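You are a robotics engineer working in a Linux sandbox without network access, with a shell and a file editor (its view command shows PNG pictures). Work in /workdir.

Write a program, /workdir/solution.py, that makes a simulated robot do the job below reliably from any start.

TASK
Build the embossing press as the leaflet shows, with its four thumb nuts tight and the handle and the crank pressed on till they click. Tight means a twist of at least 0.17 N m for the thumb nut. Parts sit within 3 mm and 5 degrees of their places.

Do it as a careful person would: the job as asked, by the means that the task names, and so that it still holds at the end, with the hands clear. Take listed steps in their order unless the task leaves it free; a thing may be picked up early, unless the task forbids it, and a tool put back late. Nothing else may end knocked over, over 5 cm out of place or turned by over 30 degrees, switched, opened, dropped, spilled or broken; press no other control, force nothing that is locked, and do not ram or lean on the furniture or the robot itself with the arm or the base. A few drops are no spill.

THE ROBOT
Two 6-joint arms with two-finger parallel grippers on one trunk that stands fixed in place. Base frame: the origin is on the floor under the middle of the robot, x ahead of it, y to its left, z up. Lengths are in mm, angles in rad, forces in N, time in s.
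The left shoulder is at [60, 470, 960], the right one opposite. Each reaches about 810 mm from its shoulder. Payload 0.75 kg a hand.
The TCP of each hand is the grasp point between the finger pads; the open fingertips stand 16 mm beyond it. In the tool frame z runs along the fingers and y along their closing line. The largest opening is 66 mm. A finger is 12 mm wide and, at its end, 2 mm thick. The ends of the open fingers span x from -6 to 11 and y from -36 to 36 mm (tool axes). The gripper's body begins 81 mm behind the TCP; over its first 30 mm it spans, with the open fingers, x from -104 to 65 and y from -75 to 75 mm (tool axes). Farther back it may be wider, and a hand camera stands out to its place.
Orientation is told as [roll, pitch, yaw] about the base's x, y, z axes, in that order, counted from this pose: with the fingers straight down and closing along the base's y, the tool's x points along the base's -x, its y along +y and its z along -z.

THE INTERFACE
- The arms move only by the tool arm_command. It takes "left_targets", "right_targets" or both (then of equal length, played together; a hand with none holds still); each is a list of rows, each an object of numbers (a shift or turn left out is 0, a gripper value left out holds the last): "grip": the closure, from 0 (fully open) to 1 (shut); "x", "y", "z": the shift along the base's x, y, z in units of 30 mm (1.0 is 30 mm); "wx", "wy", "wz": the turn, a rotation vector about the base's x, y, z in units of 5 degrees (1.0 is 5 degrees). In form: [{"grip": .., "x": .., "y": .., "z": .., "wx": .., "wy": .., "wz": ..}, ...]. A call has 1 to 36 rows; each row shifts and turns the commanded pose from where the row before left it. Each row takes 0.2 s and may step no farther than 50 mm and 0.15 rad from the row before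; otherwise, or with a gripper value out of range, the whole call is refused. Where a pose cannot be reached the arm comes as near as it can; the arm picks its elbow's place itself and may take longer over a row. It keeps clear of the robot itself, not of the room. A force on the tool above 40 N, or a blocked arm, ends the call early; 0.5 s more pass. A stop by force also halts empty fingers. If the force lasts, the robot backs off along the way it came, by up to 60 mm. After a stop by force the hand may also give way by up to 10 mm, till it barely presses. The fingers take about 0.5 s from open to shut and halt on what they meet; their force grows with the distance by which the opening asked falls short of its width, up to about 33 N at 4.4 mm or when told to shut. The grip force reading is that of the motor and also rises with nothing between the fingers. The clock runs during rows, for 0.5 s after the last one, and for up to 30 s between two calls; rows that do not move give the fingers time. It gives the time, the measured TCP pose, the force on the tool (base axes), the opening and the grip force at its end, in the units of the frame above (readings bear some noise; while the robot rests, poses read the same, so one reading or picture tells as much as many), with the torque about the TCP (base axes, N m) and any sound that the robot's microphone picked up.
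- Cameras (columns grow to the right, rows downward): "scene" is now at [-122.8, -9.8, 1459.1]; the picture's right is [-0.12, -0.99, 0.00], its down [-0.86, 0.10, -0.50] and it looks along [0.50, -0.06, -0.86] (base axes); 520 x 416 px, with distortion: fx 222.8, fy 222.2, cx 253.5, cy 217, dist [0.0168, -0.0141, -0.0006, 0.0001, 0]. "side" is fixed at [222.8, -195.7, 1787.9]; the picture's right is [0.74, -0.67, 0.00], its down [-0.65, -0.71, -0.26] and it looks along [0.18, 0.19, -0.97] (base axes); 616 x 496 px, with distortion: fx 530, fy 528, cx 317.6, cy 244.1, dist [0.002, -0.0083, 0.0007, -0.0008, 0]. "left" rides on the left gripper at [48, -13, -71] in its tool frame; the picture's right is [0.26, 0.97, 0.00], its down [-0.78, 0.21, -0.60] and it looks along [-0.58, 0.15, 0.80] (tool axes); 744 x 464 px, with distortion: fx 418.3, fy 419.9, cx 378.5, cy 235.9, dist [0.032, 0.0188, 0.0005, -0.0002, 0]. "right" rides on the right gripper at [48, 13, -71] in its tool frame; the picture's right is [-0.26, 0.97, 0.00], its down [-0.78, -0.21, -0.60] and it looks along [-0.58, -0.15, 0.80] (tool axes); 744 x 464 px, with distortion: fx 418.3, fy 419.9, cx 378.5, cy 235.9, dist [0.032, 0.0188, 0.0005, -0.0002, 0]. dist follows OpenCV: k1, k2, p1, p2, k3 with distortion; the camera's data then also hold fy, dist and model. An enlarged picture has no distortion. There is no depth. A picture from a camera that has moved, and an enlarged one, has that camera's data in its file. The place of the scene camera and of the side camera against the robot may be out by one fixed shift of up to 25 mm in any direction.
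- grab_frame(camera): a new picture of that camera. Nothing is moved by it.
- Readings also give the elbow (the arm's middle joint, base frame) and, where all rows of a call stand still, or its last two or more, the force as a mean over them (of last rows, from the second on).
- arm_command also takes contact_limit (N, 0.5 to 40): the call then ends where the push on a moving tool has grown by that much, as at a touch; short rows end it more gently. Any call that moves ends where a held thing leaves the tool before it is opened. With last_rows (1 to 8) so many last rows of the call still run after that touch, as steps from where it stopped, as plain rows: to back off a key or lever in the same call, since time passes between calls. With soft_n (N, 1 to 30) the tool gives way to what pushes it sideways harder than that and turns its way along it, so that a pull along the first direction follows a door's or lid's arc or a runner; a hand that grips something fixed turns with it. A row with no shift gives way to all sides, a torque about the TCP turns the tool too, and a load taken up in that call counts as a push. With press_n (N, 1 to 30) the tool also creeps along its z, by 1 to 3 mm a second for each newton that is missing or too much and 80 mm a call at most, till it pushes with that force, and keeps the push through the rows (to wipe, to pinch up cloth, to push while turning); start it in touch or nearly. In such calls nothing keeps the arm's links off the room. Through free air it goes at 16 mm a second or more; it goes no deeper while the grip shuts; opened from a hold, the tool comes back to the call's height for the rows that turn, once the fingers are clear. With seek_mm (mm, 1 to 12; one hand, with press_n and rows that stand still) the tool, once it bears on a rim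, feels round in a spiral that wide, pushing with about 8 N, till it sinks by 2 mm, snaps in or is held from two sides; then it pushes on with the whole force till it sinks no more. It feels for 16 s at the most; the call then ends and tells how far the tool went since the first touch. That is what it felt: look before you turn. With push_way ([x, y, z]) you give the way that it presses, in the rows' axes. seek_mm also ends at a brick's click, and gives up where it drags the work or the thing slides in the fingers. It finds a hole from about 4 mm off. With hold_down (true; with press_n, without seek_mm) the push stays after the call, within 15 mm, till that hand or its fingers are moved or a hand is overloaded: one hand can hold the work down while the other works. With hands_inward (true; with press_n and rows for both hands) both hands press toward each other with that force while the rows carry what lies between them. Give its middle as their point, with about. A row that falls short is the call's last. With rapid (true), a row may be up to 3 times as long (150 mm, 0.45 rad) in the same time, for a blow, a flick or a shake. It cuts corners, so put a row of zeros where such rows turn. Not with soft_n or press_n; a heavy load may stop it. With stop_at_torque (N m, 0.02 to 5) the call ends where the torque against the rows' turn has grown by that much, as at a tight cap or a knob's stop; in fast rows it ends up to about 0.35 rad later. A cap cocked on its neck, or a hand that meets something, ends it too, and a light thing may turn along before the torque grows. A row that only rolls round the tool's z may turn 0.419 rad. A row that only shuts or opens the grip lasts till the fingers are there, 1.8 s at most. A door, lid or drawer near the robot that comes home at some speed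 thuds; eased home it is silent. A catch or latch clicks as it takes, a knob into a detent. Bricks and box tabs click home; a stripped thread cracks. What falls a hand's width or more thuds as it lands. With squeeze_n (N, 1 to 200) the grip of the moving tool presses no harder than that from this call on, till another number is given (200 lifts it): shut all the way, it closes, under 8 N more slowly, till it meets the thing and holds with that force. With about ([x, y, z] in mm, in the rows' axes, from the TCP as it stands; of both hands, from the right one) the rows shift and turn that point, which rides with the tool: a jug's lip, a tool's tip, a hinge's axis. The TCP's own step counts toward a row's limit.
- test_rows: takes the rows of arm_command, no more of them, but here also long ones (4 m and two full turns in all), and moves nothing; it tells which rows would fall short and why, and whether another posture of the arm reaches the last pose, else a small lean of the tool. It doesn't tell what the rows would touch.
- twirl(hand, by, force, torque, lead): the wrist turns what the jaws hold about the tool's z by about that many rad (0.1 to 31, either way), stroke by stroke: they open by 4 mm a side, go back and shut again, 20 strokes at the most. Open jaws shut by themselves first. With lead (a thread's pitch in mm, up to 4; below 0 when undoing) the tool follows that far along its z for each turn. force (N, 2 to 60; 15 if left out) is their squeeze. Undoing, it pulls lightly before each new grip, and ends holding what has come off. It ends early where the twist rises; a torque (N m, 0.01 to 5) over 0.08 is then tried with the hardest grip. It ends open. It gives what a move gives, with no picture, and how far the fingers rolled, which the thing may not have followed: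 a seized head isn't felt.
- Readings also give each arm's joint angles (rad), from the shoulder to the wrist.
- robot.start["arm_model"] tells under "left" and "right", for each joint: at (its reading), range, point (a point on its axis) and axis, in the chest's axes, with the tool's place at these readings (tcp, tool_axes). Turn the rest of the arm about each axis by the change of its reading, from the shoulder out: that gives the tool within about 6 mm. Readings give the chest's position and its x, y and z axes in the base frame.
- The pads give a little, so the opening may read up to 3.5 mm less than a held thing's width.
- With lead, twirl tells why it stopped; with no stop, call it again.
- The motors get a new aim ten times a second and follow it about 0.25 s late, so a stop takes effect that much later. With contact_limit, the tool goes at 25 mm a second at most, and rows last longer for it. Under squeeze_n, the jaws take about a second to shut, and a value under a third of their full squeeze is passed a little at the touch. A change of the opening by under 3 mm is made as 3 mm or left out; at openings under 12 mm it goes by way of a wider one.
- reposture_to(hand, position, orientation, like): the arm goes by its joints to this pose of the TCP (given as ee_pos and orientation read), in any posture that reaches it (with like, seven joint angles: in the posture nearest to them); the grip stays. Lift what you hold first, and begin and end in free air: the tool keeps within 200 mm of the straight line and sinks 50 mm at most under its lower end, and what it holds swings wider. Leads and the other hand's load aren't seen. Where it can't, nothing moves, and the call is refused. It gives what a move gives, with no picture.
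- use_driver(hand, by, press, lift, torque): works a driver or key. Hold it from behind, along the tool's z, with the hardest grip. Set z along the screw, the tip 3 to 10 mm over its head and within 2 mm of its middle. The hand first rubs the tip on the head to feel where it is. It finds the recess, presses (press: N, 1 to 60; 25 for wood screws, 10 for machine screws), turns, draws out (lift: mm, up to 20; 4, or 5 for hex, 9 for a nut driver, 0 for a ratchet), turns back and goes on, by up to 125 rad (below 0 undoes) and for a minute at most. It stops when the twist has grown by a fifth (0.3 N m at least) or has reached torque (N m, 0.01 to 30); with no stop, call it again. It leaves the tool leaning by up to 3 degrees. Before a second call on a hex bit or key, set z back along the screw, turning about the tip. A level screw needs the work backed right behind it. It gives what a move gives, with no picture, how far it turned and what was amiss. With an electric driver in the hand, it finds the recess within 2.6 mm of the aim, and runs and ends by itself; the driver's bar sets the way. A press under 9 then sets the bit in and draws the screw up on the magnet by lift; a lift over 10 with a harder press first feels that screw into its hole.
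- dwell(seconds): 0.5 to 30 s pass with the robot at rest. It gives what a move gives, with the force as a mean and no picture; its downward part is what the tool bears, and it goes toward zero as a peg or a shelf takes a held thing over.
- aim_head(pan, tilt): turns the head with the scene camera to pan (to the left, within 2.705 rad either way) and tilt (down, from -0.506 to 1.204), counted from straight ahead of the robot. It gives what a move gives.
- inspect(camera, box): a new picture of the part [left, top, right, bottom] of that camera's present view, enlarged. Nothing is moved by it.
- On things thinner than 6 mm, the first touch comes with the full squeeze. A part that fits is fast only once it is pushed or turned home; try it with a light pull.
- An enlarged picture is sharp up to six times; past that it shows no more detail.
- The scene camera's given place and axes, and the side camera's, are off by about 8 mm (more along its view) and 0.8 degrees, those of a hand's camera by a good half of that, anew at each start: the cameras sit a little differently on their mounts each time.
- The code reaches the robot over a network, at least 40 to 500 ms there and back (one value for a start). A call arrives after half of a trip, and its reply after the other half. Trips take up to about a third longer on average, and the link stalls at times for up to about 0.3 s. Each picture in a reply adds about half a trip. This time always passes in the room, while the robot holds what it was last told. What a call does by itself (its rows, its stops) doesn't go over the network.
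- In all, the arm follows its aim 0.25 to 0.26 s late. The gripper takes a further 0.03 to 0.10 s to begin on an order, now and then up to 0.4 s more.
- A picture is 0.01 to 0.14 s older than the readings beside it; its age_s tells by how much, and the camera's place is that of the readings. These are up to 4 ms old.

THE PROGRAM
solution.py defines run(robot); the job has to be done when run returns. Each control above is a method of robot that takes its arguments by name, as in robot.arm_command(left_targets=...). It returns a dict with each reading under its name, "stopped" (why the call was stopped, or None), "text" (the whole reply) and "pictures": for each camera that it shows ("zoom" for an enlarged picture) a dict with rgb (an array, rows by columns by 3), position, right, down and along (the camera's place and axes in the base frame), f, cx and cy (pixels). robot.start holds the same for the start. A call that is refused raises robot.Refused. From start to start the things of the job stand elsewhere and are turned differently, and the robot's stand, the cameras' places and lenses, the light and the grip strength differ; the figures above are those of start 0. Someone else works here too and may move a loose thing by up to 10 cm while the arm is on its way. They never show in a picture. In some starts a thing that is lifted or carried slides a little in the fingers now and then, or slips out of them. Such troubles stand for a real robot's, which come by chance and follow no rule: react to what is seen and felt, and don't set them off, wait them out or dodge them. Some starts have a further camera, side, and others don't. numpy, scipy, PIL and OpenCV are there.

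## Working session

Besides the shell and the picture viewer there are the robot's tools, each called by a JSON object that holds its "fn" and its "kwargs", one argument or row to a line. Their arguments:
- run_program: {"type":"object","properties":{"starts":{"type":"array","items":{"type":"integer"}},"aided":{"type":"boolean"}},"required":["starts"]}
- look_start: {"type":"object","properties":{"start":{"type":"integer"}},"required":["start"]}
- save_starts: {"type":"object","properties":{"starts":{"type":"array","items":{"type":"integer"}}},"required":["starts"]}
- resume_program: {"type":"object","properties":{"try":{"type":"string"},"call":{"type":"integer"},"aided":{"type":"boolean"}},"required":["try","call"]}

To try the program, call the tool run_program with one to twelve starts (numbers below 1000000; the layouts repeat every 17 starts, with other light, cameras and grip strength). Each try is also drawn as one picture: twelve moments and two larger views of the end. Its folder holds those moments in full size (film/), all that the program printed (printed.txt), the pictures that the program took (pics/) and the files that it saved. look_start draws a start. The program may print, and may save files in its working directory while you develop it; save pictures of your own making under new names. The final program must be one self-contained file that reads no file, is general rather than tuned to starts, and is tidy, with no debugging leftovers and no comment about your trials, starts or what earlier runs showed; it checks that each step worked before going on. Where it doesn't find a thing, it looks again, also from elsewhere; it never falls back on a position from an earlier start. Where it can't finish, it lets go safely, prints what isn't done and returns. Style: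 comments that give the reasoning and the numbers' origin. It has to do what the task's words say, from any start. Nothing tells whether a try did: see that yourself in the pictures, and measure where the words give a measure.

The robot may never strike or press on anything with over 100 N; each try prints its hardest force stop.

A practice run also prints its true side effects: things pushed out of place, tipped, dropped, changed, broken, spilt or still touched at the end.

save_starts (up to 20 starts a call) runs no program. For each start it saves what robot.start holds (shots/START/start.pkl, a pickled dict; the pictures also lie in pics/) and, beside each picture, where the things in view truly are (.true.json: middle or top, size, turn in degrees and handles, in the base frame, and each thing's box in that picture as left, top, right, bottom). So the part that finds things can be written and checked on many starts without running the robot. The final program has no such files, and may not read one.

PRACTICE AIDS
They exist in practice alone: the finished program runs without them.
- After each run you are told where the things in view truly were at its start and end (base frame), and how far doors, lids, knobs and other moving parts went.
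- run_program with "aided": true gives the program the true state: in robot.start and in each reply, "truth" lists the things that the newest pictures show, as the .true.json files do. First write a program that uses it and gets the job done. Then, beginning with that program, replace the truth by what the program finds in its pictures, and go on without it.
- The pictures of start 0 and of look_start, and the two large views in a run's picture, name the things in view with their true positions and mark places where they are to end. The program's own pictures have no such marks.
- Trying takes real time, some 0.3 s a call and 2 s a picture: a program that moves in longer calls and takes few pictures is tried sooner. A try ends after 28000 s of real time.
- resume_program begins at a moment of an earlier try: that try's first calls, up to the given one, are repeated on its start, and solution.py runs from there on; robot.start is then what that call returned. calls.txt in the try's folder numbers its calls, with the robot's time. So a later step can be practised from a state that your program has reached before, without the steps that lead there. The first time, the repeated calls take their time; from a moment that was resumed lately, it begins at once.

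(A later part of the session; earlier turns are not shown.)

```bash
cd /workdir && ls && ls src dev && wc -l src/* dev/*.py
```

```text
dev
pics
runs
shots
solution.py
src
start0
v
dev:
build.py
cal1.py
cal2.py
ch5.pkl
dims.py
exp0.py
exp1.py
fing.py
hooks.py
kin.py
lg.sh
lib0.py
mont.py
off.py
state.pkl
vis.py

src:
a_geom.py
b_shapes.py
c_vision.py
d_chain.py
e_belief.py
f_arm.py
g_sight.py
h_plan.py
  229 src/a_geom.py
   90 src/b_shapes.py
  225 src/c_vision.py
   73 src/d_chain.py
   98 src/e_belief.py
  167 src/f_arm.py
   78 src/g_sight.py
  128 src/h_plan.py
    6 dev/build.py
   21 dev/cal1.py
   28 dev/cal2.py
   65 dev/dims.py
   41 dev/exp0.py
  104 dev/exp1.py
   16 dev/fing.py
   59 dev/hooks.py
   42 dev/kin.py
   34 dev/lib0.py
   16 dev/mont.py
    6 dev/off.py
   19 dev/vis.py
 1545 total
```

```bash
cd /workdir && cat src/a_geom.py src/b_shapes.py
```

```text
import itertools

import cv2
import numpy as np
from scipy.spatial import ConvexHull
from scipy.spatial.transform import Rotation

# ----------------------------------------------------------------------------------------------
# Poses: 4 x 4 matrices in mm. A "step" is a shift and a rotation vector, both in the outer axes,
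# the turn being about the pose's own origin.
# ----------------------------------------------------------------------------------------------

X, Y, Z = np.eye(3)
DEG = np.pi / 180


def rot(vector):
    return cv2.Rodrigues(np.asarray(vector, float))[0]


def rotvec(matrix):
    return Rotation.from_matrix(matrix[:3, :3]).as_rotvec()


def norm(v):
    return np.sqrt((np.asarray(v, float) ** 2).sum(-1))


def unit(v):
    return np.asarray(v, float) / np.maximum(norm(v), 1e-9)[..., None]


def wrap(angle, period=2 * np.pi):
    return (angle + period / 2) % period - period / 2


def pose(position=(0, 0, 0), axes=None):
    T = np.eye(4)
    T[:3, 3] = position
    if axes is not None:
        T[:3, :3] = axes
    return T


def flat_pose(x, y, z, yaw=0.0):
    return pose((x, y, z), rot(Z * yaw))


def turn(vector):
    return pose(axes=rot(vector))


def yaw_of(T):
    return np.arctan2(T[1, 0], T[0, 0])


def inv(T):
    return pose(-T[:3, :3].T @ T[:3, 3], T[:3, :3].T)


def apply(T, points):
    return np.asarray(points, float) @ T[:3, :3].T + T[:3, 3]


def shifted(T, shift):
    return pose(T[:3, 3] + shift, T[:3, :3])


def stepped(T, step):
    return pose(T[:3, 3] + step[:3], rot(step[3:]) @ T[:3, :3])


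def step_between(A, B):
    return np.r_[B[:3, 3] - A[:3, 3], rotvec(B[:3, :3] @ A[:3, :3].T)]


def skew(v):
    return np.array([[0, -v[2], v[1]], [v[2], 0, -v[0]], [-v[1], v[0], 0]])


def spread(xy, z, tilt, yaw):
    """Covariance of a step from standard deviations in mm and degrees."""
    return np.diag(np.array([xy, xy, z, tilt * DEG, tilt * DEG, yaw * DEG]) ** 2)


def in_axes(R, cov):
    """The covariance of a step, after its axes have been turned by R."""
    both = np.kron(np.eye(2), R[:3, :3])
    return both @ cov @ both.T


# ----------------------------------------------------------------------------------------------
# Shapes: unions of convex solids, which give edges to look for, hide edges, and collide.
# ----------------------------------------------------------------------------------------------

class Solid:
    """A convex solid: bounding planes (outward normal, offset), and samples of its edges.

    An edge sample is [point, tangent, normal 1, normal 2, radius]. The point lies on the axis of
    the edge's rounding, so the side of a rod is just an edge with no faces and a large radius.
    """

    def __init__(self, planes, edges, corners, colour):
        self.planes = np.asarray(planes, float)
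        self.edges = np.asarray(edges, float).reshape(-1, 13)
        self.corners = np.asarray(corners, float)
        self.colour = colour
        self.middle = self.corners.mean(0)
        self.reach = norm(self.corners - self.middle).max()

    def moved(self, T):
        R = T[:3, :3]
        normals = self.planes[:, :3] @ R.T
        edges = self.edges.copy()
        edges[:, :12] = (edges[:, :12].reshape(-1, 3) @ R.T).reshape(-1, 12)
        edges[:, :3] += T[:3, 3]
        return Solid(np.c_[normals, self.planes[:, 3] + normals @ T[:3, 3]], edges,
                     apply(T, self.corners), self.colour)


def line_samples(a, b, n1, n2, radius, pitch):
    count = max(1, int(round(norm(b - a) / pitch)))
    return [np.r_[a + (b - a) * (i + 0.5) / count, unit(b - a), n1, n2, radius] for i in range(count)]


def ring_samples(centre, axis, radius, is_hole, pitch):
    """The rim of a rod or of a hole in a face whose normal is axis. A hole shows only with its face."""
    u = np.roll(axis, 1)
    v = np.cross(axis, u)
    count = max(12, int(2 * np.pi * radius / pitch))
    spokes = [u * np.cos(a) + v * np.sin(a) for a in (np.arange(count) + 0.5) * 2 * np.pi / count]
    return [np.r_[centre + radius * s, np.cross(axis, s), axis, axis if is_hole else s, 0] for s in spokes]


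def box(xs, ys, zs, colour, rounding=0.2, holes=(), pitch=2.0):
    """A box with rounded edges; holes are (x, y, radius) and go through it along z."""
    lo, hi = np.sort(np.array([xs, ys, zs], float), axis=1).T
    ends = np.array([lo + rounding, hi - rounding])
    edges = []
    for along, i, j in itertools.product(range(3), (0, 1), (0, 1)):
        first, second = (along + 1) % 3, (along + 2) % 3
        a, b = ends.copy()
        a[first] = b[first] = ends[i, first]
        a[second] = b[second] = ends[j, second]
        edges += line_samples(a, b, np.eye(3)[first] * (2 * i - 1), np.eye(3)[second] * (2 * j - 1), rounding, pitch)
    for x, y, radius in holes:
        edges += ring_samples(np.array([x, y, hi[2]]), Z, radius, True, 1.2)
        edges += ring_samples(np.array([x, y, lo[2]]), -Z, radius, True, 1.2)
    planes = np.r_[np.c_[np.eye(3), hi], np.c_[-np.eye(3), -lo]]
    return Solid(planes, edges, list(itertools.product(*zip(lo, hi))), colour)


def rod(axis, through, span, radius, colour, bevel=(0, 0), bore=0, pitch=2.0):
    """A round rod along one of the part's axes; its two ends may be bevelled, and it may be bored."""
    ends = [np.asarray(through, float) + axis * s for s in span]
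    edges = []
    for end, way, cut in zip(ends, (-axis, axis), bevel):
        edges += ring_samples(end, way, radius - cut, False, 0.75 * pitch)
        if bore:
            edges += ring_samples(end, way, bore, True, 1.2)
    a, b = ends[0] + axis * bevel[0], ends[1] - axis * bevel[1]
    none = np.zeros(3)
    edges += line_samples(a, b, none, none, radius, pitch) + line_samples(b, a, none, none, radius, pitch)
    u = np.roll(axis, 1)
    spokes = [u * np.cos(k * np.pi / 6) + np.cross(axis, u) * np.sin(k * np.pi / 6) for k in range(12)]
    planes = [np.r_[s, s @ ends[0] + radius] for s in spokes]
    planes += [np.r_[-axis, -axis @ ends[0]], np.r_[axis, axis @ ends[1]]]
    return Solid(planes, edges, [end + radius * s for end in ends for s in spokes], colour)


def hull(corners, colour, pitch=1.5):
    corners = np.asarray(corners, float)
    faces = ConvexHull(corners)
    edges = []
    for i, neighbours in enumerate(faces.neighbors):
        for j in neighbours[neighbours > i]:
            n1, n2 = faces.equations[i, :3], faces.equations[j, :3]
            if n1 @ n2 < 0.97:
                a, b = corners[np.intersect1d(faces.simplices[i], faces.simplices[j])]
                edges += line_samples(a, b, n1, n2, 0, pitch)
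    return Solid(np.unique(faces.equations.round(5), axis=0) * [1, 1, 1, -1], edges, corners, colour)


def depth_in(solids, points):
    """How deep each point lies in the union; outside it is minus the distance, underrated at corners."""
    depth = np.full(len(points), -1e3)
    for solid in solids:
        depth = np.maximum(depth, (solid.planes[:, 3] - points @ solid.planes[:, :3].T).min(1))
    return depth


def hidden(solids, points, eye, owners=None, margin=-0.15):
    """Which points have a solid between them and the eye. A point's own solid doesn't count."""
    result = np.zeros(len(points), bool)
    rays = eye - points
    lengths = norm(rays)
    rays = rays / lengths[:, None]
    for index, solid in enumerate(solids):
        offset = solid.middle - points
        nearest = np.clip((offset * rays).sum(1), 0, lengths)
        near = (norm(offset - nearest[:, None] * rays) < solid.reach + margin) & ~result
        if owners is not None:
            near &= owners != index
        if not near.any():
            continue
        room = solid.planes[:, 3] + margin - points[near] @ solid.planes[:, :3].T
        rate = rays[near] @ solid.planes[:, :3].T
        rate[np.abs(rate) < 1e-9] = 1e-9
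        meet = room / rate
        enter = np.maximum(np.where(rate < 0, meet, -1e9).max(1), 0.5)
        leave = np.minimum(np.where(rate > 0, meet, 1e9).min(1), lengths[near])
        result[near] = enter < leave
    return result


def joined(*solids):
    """One part from several solids: edges that lie in a seam or inside it are dropped."""
    for solid in solids:
        e = solid.edges
        others = [s for s in solids if s is not solid]
        keep = np.ones(len(e), bool)
        for out, back in ((e[:, 6:9], e[:, 9:12]), (e[:, 9:12], e[:, 6:9])):
            keep &= depth_in(others, e[:, :3] + out * (e[:, 12:] + 0.4) + back * (e[:, 12:] - 0.4)) < 0
        solid.edges = e[keep | ((e[:, 6:9] == e[:, 9:12]).all(1))]
    return list(solids)


def placed(solids, T):
    return [solid.moved(T) for solid in solids]


# ----------------------------------------------------------------------------------------------
# The kit. Sizes (mm) were measured on the parts in enlarged pictures. Every part's own axes are
# those it has in the press: x along the rollers toward the crank, z up, the origin under its
# middle (rollers and crank: on the axis).
# ----------------------------------------------------------------------------------------------

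SIDES = (-1, 1)
PAIRS = list(itertools.product(SIDES, SIDES))
ORIGIN = np.zeros(3)
STUD_X, STUD_Y, STUD_TOP = 66.0, 26.0, 110.0
PLATE_TOP, PIN_TOP = 16.0, 26.3
FEED_X, FEED_Y, GUARD_X, GUARD_Y = 36.0, 39.0, -88.2, 28.0
FRAME_HEIGHT, SILL, BLOCK_HEIGHT, AXLE = 73.0, 6.0, 28.0, 22.3


def guide_lips(height, colour):
    return [box((a * 8.7, a * 11.6), (b * 12.5, b * 17), (0, height), colour, pitch=1.5) for a, b in PAIRS]


def roller(colour, radius, end):
    return [rod(X, ORIGIN, (-54, 54), radius, colour), rod(X, ORIGIN, (-80, -54), 5, "steel"),
            rod(X, ORIGIN, (54, end), 5, "steel"), rod(X, ORIGIN, (-88, -80), 15, "white")]


SHAPES = {
    "base": joined(
        box((-102, 84), (-62, 62), (2, PLATE_TOP), "teal", 2.0, pitch=3),
        *[rod(Z, (a * STUD_X, b * STUD_Y, 0), (PLATE_TOP, STUD_TOP), 2.5, "steel", (0, 0.8), pitch=3)
          for a, b in PAIRS],
        *[rod(Z, (a * FEED_X, b * FEED_Y, 0), (PLATE_TOP, PIN_TOP), 2.3, "steel", (0, 0.8)) for a, b in PAIRS],
        *[rod(Z, (GUARD_X, b * GUARD_Y, 0), (PLATE_TOP, PIN_TOP), 2.3, "steel", (0, 0.8)) for b in SIDES]),
    "frame": joined(
        *[box((-8, 8), (b * 13.2, b * 36), (0, FRAME_HEIGHT), "teal", 0.05, [(0, b * STUD_Y, 3.3)]) for b in SIDES],
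        box((-8, 8), (-13.2, 13.2), (0, SILL), "teal", 0.05)),
    "block": joined(
        box((-11.6, 11.6), (-5.6, 5.6), (0, 17.3), "bronze", pitch=1.5),
        *[box((-11.6, 11.6), (b * 5.6, b * 12.5), (0, BLOCK_HEIGHT), "bronze", pitch=1.5) for b in SIDES],
        *guide_lips(BLOCK_HEIGHT, "bronze")),
    "pad": joined(box((-11.6, 11.6), (-12.5, 12.5), (0, 10), "black", pitch=1.5), *guide_lips(10, "black")),
    "steel roller": joined(*roller("steel", 13.5, 83), rod(X, ORIGIN, (83, 99), 4, "steel", (0, 1))),
    "brass roller": joined(*roller("brass", 13.2, 80)),
    "guard": joined(
        box((-8.5, -5.5), (-20.5, 20.5), (0, 76), "red", 0.6),
        box((-5.5, 8.5), (-20.5, 20.5), (74, 76), "red", 0.6),
        *[box((-5.5, 8.5), (b * 18.5, b * 20.5), (0, 74), "red", 0.6) for b in SIDES],
        *[rod(Z, (-0.5, b * GUARD_Y, 0), (0, 14), 7, "red", bore=3.3) for b in SIDES]),
    "feed plate": joined(
        box((-50, 50), (-22, 22), (31, 41), "white", 1.0),
        *[rod(Z, (a * FEED_X, 0, 0), (0, 31), 7, "white", bore=3.3) for a in SIDES]),
    "bridge": joined(
        box((-52, 52), (-22, 22), (0, 8), "teal", holes=[(a * 30, 0, 3.4) for a in SIDES]),
        *[box((a * 52, a * 78), (-36, 36), (0, 8), "teal", holes=[(a * STUD_X, b * STUD_Y, 3.5) for b in SIDES])
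          for a in SIDES]),
    "nut": joined(rod(Z, ORIGIN, (4, 14), 12.2, "yellow", bore=3.3, pitch=1.5), rod(Z, ORIGIN, (0, 4), 6, "yellow")),
    "handle": joined(
        box((-38.2, 38.2), (-7, 7), (21.3, 31), "black", 2.5),
        *[box((a * 22.2, a * 37.8), (-7, 7), (0, 23.3), "black", 1.2) for a in SIDES],
        *[rod(Z, (a * 30, 0, 0), (-6.5, 0), 2.8, "black", (0.3, 0)) for a in SIDES]),
    "crank": joined(
        rod(X, ORIGIN, (0, 14.2), 8, "black", bore=4.3),
        box((14.2, 20.2), (-7.8, 7.8), (-41, 8), "black", 2),
        rod(X, (0, 0, -33), (20.2, 44.2), 7.8, "red", (0, 1.5))),
}

TIP = 16.0      # the fingertips stand this far beyond the TCP


def finger(side):
    """A shut finger in the tool's axes, as the hand camera shows it: a wedge, its knuckle and its foot."""
    wedge = [(-1.3, 0.1, TIP), (8.6, 0.1, TIP), (-1.3, 2.05, TIP), (8.6, 2.05, TIP),
             (-26.7, 7.1, -56.7), (23.5, 7.1, -56.4), (-26.7, 18.3, -56.7), (23.5, 32.4, -56.4)]
    knuckle = [(16.3 + 11.3 * np.cos(a), y, -50.5 + 11.3 * np.sin(a))
               for a in np.linspace(-0.9, 1.3, 6) for y in (6.7, 26.5)] + [(3, 6.7, -66), (3, 26.5, -66)]
    foot = box((-30, 28), (side * 7, side * 35), (-81, -58), "black")
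    return [hull(np.array(corners) * (1, side, 1), "black") for corners in (wedge, knuckle)] + [foot]


FINGERS = {side: finger(side) for side in SIDES}


def fingers(opening, T=np.eye(4)):
    return [s for side in SIDES for s in placed(FINGERS[side], T @ pose(Y * side * opening / 2))]


# The rest of a hand: the fingers' rail, the housings on both sides, and the wrist.
PALM = [box((-40, 40), (-75, 75), (-125, -81), "black"),
        box((-104, -30), (-26, 26), (-150, -70), "black"), box((25, 68), (-35, 35), (-115, -64), "black"),
        box((-45, 45), (-45, 45), (-235, -125), "black")]
```

```bash
cd /workdir && cat src/c_vision.py src/d_chain.py src/e_belief.py
```

```text
# ----------------------------------------------------------------------------------------------
# Vision: a shape's edges are projected into a picture and drawn onto the picture's edges.
# ----------------------------------------------------------------------------------------------

# Brightness and two colour differences. A shadow changes only the first, so it weighs less.
TONES = np.array([[0.25, 0.25, 0.25], [1, -1, 0], [0.45, 0.45, -0.9]], np.float32)
# The way in which those three change where a part of each colour ends.
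LEAVING = {"teal": (0, 1, 0), "red": (0, -1, 0), "black": (0.7, 0, 0), "white": (-0.7, 0, 0), "steel": (0, 0, 0),
           "bronze": (0, 0, -0.6), "yellow": (0, 0, -0.8), "brass": (0, 0, -0.8)}


class View:
    """An enlarged (so undistorted) picture, with the camera's pose as far as it is known."""

    def __init__(self, picture, T=None):
        self.rgb = np.ascontiguousarray(picture["rgb"])
        self.f = picture["f"]
        self.centre = np.array([picture["cx"], picture["cy"]], float)
        self.size = np.array(self.rgb.shape[1::-1])
        self.T = camera_pose(picture) if T is None else T
        # Changes are taken relative to the level midway across an edge, so that edges in the shade
        # count like lit ones and none is shifted. The 14 grey levels keep the grain of dark areas down.
        smooth = cv2.GaussianBlur(self.rgb.astype(np.float32), (0, 0), 1.0)
        patch = np.ones((11, 11), np.uint8)
        level = cv2.blur((cv2.dilate(smooth, patch) + cv2.erode(smooth, patch)) / 2, (5, 5)) + 14
        self.slopes = [cv2.transform(cv2.Sobel(smooth, cv2.CV_32F, *order, scale=1 / 8) / level, TONES)
                       for order in ((1, 0), (0, 1))]
        self.faint = 1.3 * np.median(norm(self.slopes[0][::3, ::3])) + 0.003      # above the picture's grain
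        self._ridges = {}

    @property
    def eye(self):
        return self.T[:3, 3]

    def project(self, points):
        local = (np.asarray(points, float) - self.eye) @ self.T[:3, :3]
        return self.centre + self.f * local[..., :2] / np.maximum(local[..., 2:], 1.0)

    def ray(self, pixel):
        return unit(self.T[:3, :3] @ np.r_[(np.asarray(pixel) - self.centre) / self.f, 1])

    def on_level(self, pixel, z):
        ray = self.ray(pixel)
        return self.eye + ray * (z - self.eye[2]) / ray[2]

    def inside(self, pixels, border=4):
        return ((pixels > border) & (pixels < self.size - 1 - border)).all(-1)

    def ridges(self, cell):
        """For 8 directions, how clearly an edge runs near each cell of that many pixels (0 to 1)."""
        if cell not in self._ridges:
            gx, gy = self.slopes
            xx, xy, yy = (gx * gx).sum(2), (gx * gy).sum(2), (gy * gy).sum(2)
            floor = 3 * np.median(xx + yy)
            maps = []
            for angle in np.arange(8) * np.pi / 8:
                across = np.maximum((xx - yy) * np.cos(2 * angle) + 2 * xy * np.sin(2 * angle) - 0.6 * (xx + yy), 0)
                clear = (across / (across + 0.4 * (floor + 0.008 ** 2))).astype(np.float32)
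                clear = cv2.dilate(cv2.blur(clear, (3, 3)), np.ones((cell | 1, cell | 1), np.uint8))
                maps.append(cv2.GaussianBlur(clear[::cell, ::cell], (0, 0), 0.7))
            self._ridges[cell] = np.array(maps)
        return self._ridges[cell]


def camera_pose(picture):
    u, _, vt = np.linalg.svd(np.array([picture["right"], picture["down"], picture["along"]], float).T)
    return pose(picture["position"], u @ vt)


class Outline:
    """The edge samples of a shape at pose T that the view should show."""

    def __init__(self, view, solids, T, screens=(), most=700):
        edges = np.concatenate([s.edges for s in solids])
        owners = np.concatenate([np.full(len(s.edges), i) for i, s in enumerate(solids)])
        eye = apply(inv(T), view.eye)
        axis, tangent, n1, n2 = (edges[:, i:i + 3] for i in (0, 3, 6, 9))
        sight = unit(eye - axis)
        face1, face2 = (n1 * sight).sum(1), (n2 * sight).sum(1)
        is_round = norm(n1) == 0
        crease = (face1 > 0.05) & (face2 > 0.05)
        outward = unit(np.cross(tangent, sight))
        outward[(outward * (n1 + n2)).sum(1) < 0] *= -1
        points = axis + edges[:, 12:] * np.where(crease[:, None], unit(n1 + n2), outward)
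        keep = (is_round | (face1 > 0.05) | (face2 > 0.05)) & (np.abs((tangent * sight).sum(1)) < 0.97)
        keep &= ~(crease & (edges[:, 12] > 0.9))        # a well rounded crease shows no sharp line
        keep &= view.inside(view.project(apply(T, points)))
        index = np.flatnonzero(keep)
        index = index[~hidden(solids, points[index], eye, owners[index])]
        if screens:
            index = index[~hidden(screens, apply(T, points[index]), view.eye, margin=0.2)]
        if len(index) > most:
            index = index[np.linspace(0, len(index) - 1, most).astype(int)]
        self.points, self.tangents, self.outward = points[index], tangent[index], outward[index]
        self.owners = owners[index]
        self.expected = np.array([LEAVING[s.colour] for s in solids])[self.owners] * ~crease[index, None]

    def seen(self, view, T):
        """World points, their pixels, and the edges' outward normals in the picture."""
        world = apply(T, self.points)
        pixels = view.project(world)
        along = unit(view.project(world + 0.1 * self.tangents @ T[:3, :3].T) - pixels)
        normals = np.c_[-along[:, 1], along[:, 0]]
        out = view.project(world + 0.1 * self.outward @ T[:3, :3].T) - pixels
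        normals[(normals * out).sum(1) < 0] *= -1
        return world, pixels, normals


def best_shift(view, pixels, normals, reach, cell):
    """The shift in pixels, within reach, that lays the outline best on edges; and its score."""
    maps = view.ridges(cell)
    n = int(np.ceil(reach / cell))
    padded = np.pad(maps, ((0, 0), (n, n + 1), (n, n + 1)))
    windows = np.lib.stride_tricks.sliding_window_view(padded, (2 * n + 1, 2 * n + 1), axis=(1, 2))
    use = view.inside(pixels, 0)
    cells = np.round(pixels[use] / cell).astype(int)
    ways = np.round(np.arctan2(normals[use, 1], normals[use, 0]) * 8 / np.pi).astype(int) % 8
    score = windows[ways, cells[:, 1], cells[:, 0]].sum(0) / max(len(pixels), 1)
    rows, columns = np.mgrid[-n:n + 1, -n:n + 1]
    score = score * (1 - 0.12 * (rows ** 2 + columns ** 2) / max(n, 1) ** 2)    # of equals, the nearer
    row, column = np.unravel_index(score.argmax(), score.shape)
    return cell * np.array([column - n, row - n], float), score[row, column]


def edge_candidates(view, pixels, normals, reach, expected):
    """The strongest edges across each sample: their offsets in pixels and their clearness (0 to 1)."""
    offsets = np.arange(-reach - 1, reach + 2)
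    along = np.c_[-normals[:, 1], normals[:, 0]]
    change = 0
    for side in (-3, -1, 1, 3):
        line = ((pixels + side * along)[:, None] + offsets[None, :, None] * normals[:, None]).astype(np.float32)
        for slopes, share in zip(view.slopes, normals.T):
            change = change + cv2.remap(slopes, line, None, cv2.INTER_LINEAR) * share[:, None, None] / 4
    plain = norm(change)
    fitting = np.maximum((change * expected[:, None]).sum(2), 0)
    slope = 0.7 * plain + 2.5 * fitting
    before, here, after = slope[:, :-2], slope[:, 1:-1], slope[:, 2:]
    peaks = np.where((here >= before) & (here > after), here, 0)
    top = np.argsort(-peaks, axis=1)[:, :4]
    before, here, after, peaks, strength = (np.take_along_axis(a, top, 1)
                                            for a in (before, here, after, peaks, plain[:, 1:-1]))
    found = top - reach + np.clip(0.5 * (after - before) / np.maximum(2 * here - before - after, 1e-9), -0.5, 0.5)
    clearness = strength ** 2 / (strength ** 2 + view.faint ** 2) * (peaks / np.maximum(peaks[:, :1], 1e-9)) ** 0.7
    return found, clearness


def pixel_jacobian(view, world, normals, origin):
    """How far each sample moves across its edge, in pixels, for a step of the shape."""
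    local = (world - view.eye) @ view.T[:3, :3]
    gradient = np.c_[normals, -(normals * local[:, :2]).sum(1) / local[:, 2]] * view.f / local[:, 2:]
    gradient = gradient @ view.T[:3, :3].T
    return np.c_[gradient, np.cross(world - origin, gradient)]


class Fit:
    """A fitted pose, the information that the picture gave on it, and how well edges were found."""

    def __init__(self, T, information=None, hits=(), owners=()):
        self.T = T
        self.information = np.zeros((6, 6)) if information is None else information
        self.hits, self.owners = np.asarray(hits), np.asarray(owners)
        self.quality = float(np.sum(hits) / max(len(hits), 25))


def refine(view, solids, T, prior, cov, screens=(), doubt=None):
    """Robust Gauss-Newton from T, held toward the prior pose with its covariance.

    Each sample weighs the edges near it by how far the doubt about the pose lets it stray. The
    doubt shrinks from round to round, so the clear edges decide first and the crowded ones later.
    """
    stiffness = np.linalg.inv(cov)
    doubt = cov if doubt is None else doubt
    for rounds in (4, 4, 4):
        outline = Outline(view, solids, T, screens)
        count = len(outline.points)
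        if count < 12:
            return Fit(T)
        world, start, normals = outline.seen(view, T)
        J = pixel_jacobian(view, world, normals, T[:3, 3])
        reach = int(np.clip(2 * np.sqrt(((J @ doubt) * J).sum(1).max()) + 3, 5, 36))
        found, clearness = edge_candidates(view, start, normals, reach, outline.expected)
        # Neighbouring samples share their errors, so all of them together count as 40 at most.
        trust = min(1.0, 40 / count)
        for _ in range(rounds):
            world = apply(T, outline.points)
            J = pixel_jacobian(view, world, normals, T[:3, 3])
            slack = 0.8 + 0.1 * view.f / norm(world - view.eye)[:, None]     # the shapes are good to 0.1 mm
            width2 = np.minimum(((J @ doubt) * J).sum(1), reach ** 2 / 2)[:, None] + slack ** 2
            miss = found - ((view.project(world) - start) * normals).sum(1)[:, None]
            belief = clearness ** 2 * np.exp(-0.5 * miss ** 2 / width2)
            total = belief.sum(1) + 1e-9
            residual = (belief * miss).sum(1) / total
            scatter = (belief * miss ** 2).sum(1) / total
            weight = trust * total / (total + 0.15) / (0.3 * slack[:, 0] ** 2 + 0.1 * width2[:, 0] + 0.5 * scatter)
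            information = J.T @ (J * weight[:, None])
            after = np.linalg.inv(information + stiffness)
            T = stepped(T, after @ (J.T @ (weight * residual) + stiffness @ step_between(T, prior)))
            doubt = 0.5 * (doubt + after)
    hits = (np.minimum(1.6 * clearness, 1) * np.exp(-0.25 * (miss / slack) ** 2)).max(1)
    return Fit(T, information, hits, outline.owners)


def locate(view, solids, prior, cov, screens=(), reach=4.0, turns=(0,), leans=(0,), keep=2):
    """Fit a shape that may be up to reach mm off its prior pose, and turned or leaning by any of those."""
    centre = np.mean([s.middle for s in solids], axis=0)
    middle = apply(prior, centre)
    scale = view.f / ((middle - view.eye) @ view.T[:3, 2])
    cell = int(np.clip(round(max(reach * scale / 14, 0.6 * scale)), 2, 8))
    # The likeliest shift in space for a given shift in the picture, and the doubt left after it.
    A = np.array([view.project(middle + way) - view.project(middle) for way in np.eye(3)]).T
    gain = cov[:3, :3] @ A.T @ np.linalg.inv(A @ cov[:3, :3] @ A.T + np.eye(2))
    pinned = A @ np.c_[np.eye(3), -skew(middle - prior[:3, 3])] / (cell + 0.5 * scale)
    doubt = np.linalg.inv(np.linalg.inv(cov) + pinned.T @ pinned + np.linalg.inv(spread(1e3, 1e3, 4, 4)))
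    guesses = []
    for vector in itertools.product(leans, leans, turns):
        T = stepped(prior @ pose(centre), np.r_[0, 0, 0, vector]) @ pose(-centre)
        outline = Outline(view, solids, T, screens, most=300)
        if len(outline.points) >= 12:
            shift, score = best_shift(view, *outline.seen(view, T)[1:], reach * scale, cell)
            guesses.append((score, shifted(T, gain @ shift)))
    guesses.sort(key=lambda guess: -guess[0])
    fits = [refine(view, solids, T, prior, cov, screens, doubt) for _, T in guesses[:keep]]
    return max(fits, key=lambda fit: fit.quality, default=Fit(prior))


# ----------------------------------------------------------------------------------------------
# Kinematics.
# ----------------------------------------------------------------------------------------------

MOVING = [0, 1, 3, 4, 5, 6]         # of the seven joints in the readings, the third is rigid
DOWN = np.diag([-1.0, 1.0, -1.0])   # the tool's axes at the orientation [0, 0, 0]


def cross(a, b):
    return np.array([a[1] * b[2] - a[2] * b[1], a[2] * b[0] - a[0] * b[2], a[0] * b[1] - a[1] * b[0]])


def angle_about(axis, a, b):
    return np.arctan2(axis @ cross(a, b), a @ b - (a @ axis) * (b @ axis))


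class Chain:
    """An arm as its model tells: a turntable, a shoulder, an elbow, and a wrist whose three axes meet."""

    def __init__(self, model, chest):
        self.at = np.array(model["at"])[MOVING]
        self.low, self.high = np.array(model["range"])[MOVING].T
        self.points = np.array(model["point"])[MOVING] + chest
        self.axes = unit(np.array(model["axis"])[MOVING])
        u, _, vt = np.linalg.svd(np.array(model["tool_axes"]).T)
        self.tool = pose(np.array(model["tcp"]) + chest, u @ vt)
        self.shoulder, self.elbow, self.wrist = self.points[[1, 2, 4]]
        self.wrist_in_tool = apply(inv(self.tool), self.wrist)

    def links(self, q):
        """The tool's pose, and a point and the axis of each joint."""
        R, t, points, axes = np.eye(3), np.zeros(3), [], []
        for point, axis, angle in zip(self.points, self.axes, q - self.at):
            points.append(R @ point + t)
            axes.append(R @ axis)
            R = R @ rot(axis * angle)
            t = points[-1] - R @ point
        return pose(t, R) @ self.tool, np.array(points), np.array(axes)

    def pose(self, q):
        return self.links(q)[0]

    def jacobian(self, q):
        T, points, axes = self.links(q)
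        return np.r_[cross(axes.T, (T[:3, 3] - points).T), axes.T]

    def solve(self, T):
        """The angles for a pose, elbow up and wrist bent down; None if it is too far."""
        a = self.axes
        upper, fore = self.elbow - self.shoulder, self.wrist - self.elbow
        goal = apply(T, self.wrist_in_tool) - self.shoulder
        cosine = (goal @ goal - upper @ upper - fore @ fore) / (2 * norm(upper) * norm(fore))
        if abs(cosine) >= 1:
            return None
        d = np.zeros(6)
        d[0] = angle_about(a[0], upper + fore, goal)
        d[2] = np.arccos(cosine) - angle_about(a[2], upper, fore)
        swing, bend = rot(a[0] * d[0]), rot(a[2] * d[2])
        d[1] = angle_about(a[1], upper + bend @ fore, swing.T @ goal)
        rest = (swing @ rot(a[1] * d[1]) @ bend).T @ T[:3, :3] @ self.tool[:3, :3].T
        d[4] = np.arccos(np.clip(a[3] @ rest @ a[5], -1, 1)) - np.arccos(a[3] @ a[5])
        pitch = rot(a[4] * d[4])
        d[3] = angle_about(a[3], pitch @ a[5], rest @ a[5])
        d[5] = angle_about(a[5], a[4], (rot(a[3] * d[3]) @ pitch).T @ rest @ a[4])
        return wrap(self.at + d)

    def room(self, q):
        """How far (rad) the posture is from a joint's end, a stretched elbow or a straight wrist."""
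        if q is None:
            return -1.0
        return min((q - self.low).min(), (self.high - q).min(), q[2] - 0.2, q[4] - 0.15)


# ----------------------------------------------------------------------------------------------
# What is known about where things are: one Kalman filter over the arms' errors, the cameras'
# mounts and the parts' poses. So every look at a part also calibrates the arm that looks.
# ----------------------------------------------------------------------------------------------

def lever(offset):
    """Turns a step about one point into the same motion about the point that far from it."""
    A = np.eye(6)
    A[:3, 3:] = -skew(offset)
    return A


class Thing:
    """A part or a camera. Its pose is kept in the axes of its holder: an arm, a part, or the room."""

    def __init__(self, kind, local, holder=None):
        self.kind, self.local, self.holder = kind, local, holder
        self.solids = SHAPES.get(kind, [])
        self.slot = None

    @property
    def frame(self):
        return np.eye(4) if self.holder is None else self.holder.T

    @property
    def T(self):
        return self.frame @ self.local

    @property
    def body(self):
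        return placed(self.solids, self.T)

    @property
    def corners(self):
        return apply(self.T, np.concatenate([s.corners for s in self.solids]))

    def motion(self, point):
        return lever(point - self.T[:3, 3]) @ np.kron(np.eye(2), self.frame[:3, :3])

    def correct(self, step):
        self.local = stepped(self.local, step)


class Belief:
    def __init__(self):
        self.items = []
        self.cov = np.zeros((0, 0))

    def add(self, item, cov):
        item.slot = np.arange(len(cov)) + len(self.cov)
        self.cov = np.pad(self.cov, (0, len(cov)))
        self.items.append(item)
        self.loosen(item.slot, cov)
        return item

    def loosen(self, slot, cov):
        self.cov[np.ix_(slot, slot)] += cov

    def forget(self, slot, cov):
        self.cov[slot] = self.cov[:, slot] = 0
        self.loosen(slot, cov)

    def put(self, thing, T, cov, holder=None):
        """The thing is now at T, give or take cov (room axes), and moves with that holder."""
        thing.holder = holder
        thing.local = inv(thing.frame) @ T
        self.forget(thing.slot, in_axes(thing.frame.T, cov))

    def sensitivity(self, thing, other):
        """How the thing's pose, as seen from the other, changes with all the unknowns."""
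        H = np.zeros((6, len(self.cov)))
        point = thing.T[:3, 3]
        for sign, link in ((1, thing), (-1, other)):
            while link is not None:
                H[:, link.slot] += sign * link.motion(point)
                link = link.holder
        return H

    def doubt(self, thing, other):
        H = self.sensitivity(thing, other)
        return H @ self.cov @ H.T + spread(0.02, 0.02, 0.01, 0.01)

    def learn(self, thing, camera, fit):
        """Take in a fit that was made with doubt(thing, camera) as its prior."""
        H, doubt = self.sensitivity(thing, camera), self.doubt(thing, camera)
        gain = self.cov @ H.T @ np.linalg.inv(doubt)
        left = np.linalg.inv(np.linalg.inv(doubt) + fit.information)
        self.cov -= gain @ (doubt - left) @ gain.T
        self.cov = (self.cov + self.cov.T) / 2
        seen = inv(camera.T) @ fit.T
        for _ in range(2):      # the second round makes up for the first being linear
            change = gain @ step_between(thing.T, camera.T @ seen)
            self.cov += np.diag((0.05 * change) ** 2)
            for item in self.items:
                if change[item.slot].any():
                    item.correct(change[item.slot])
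```

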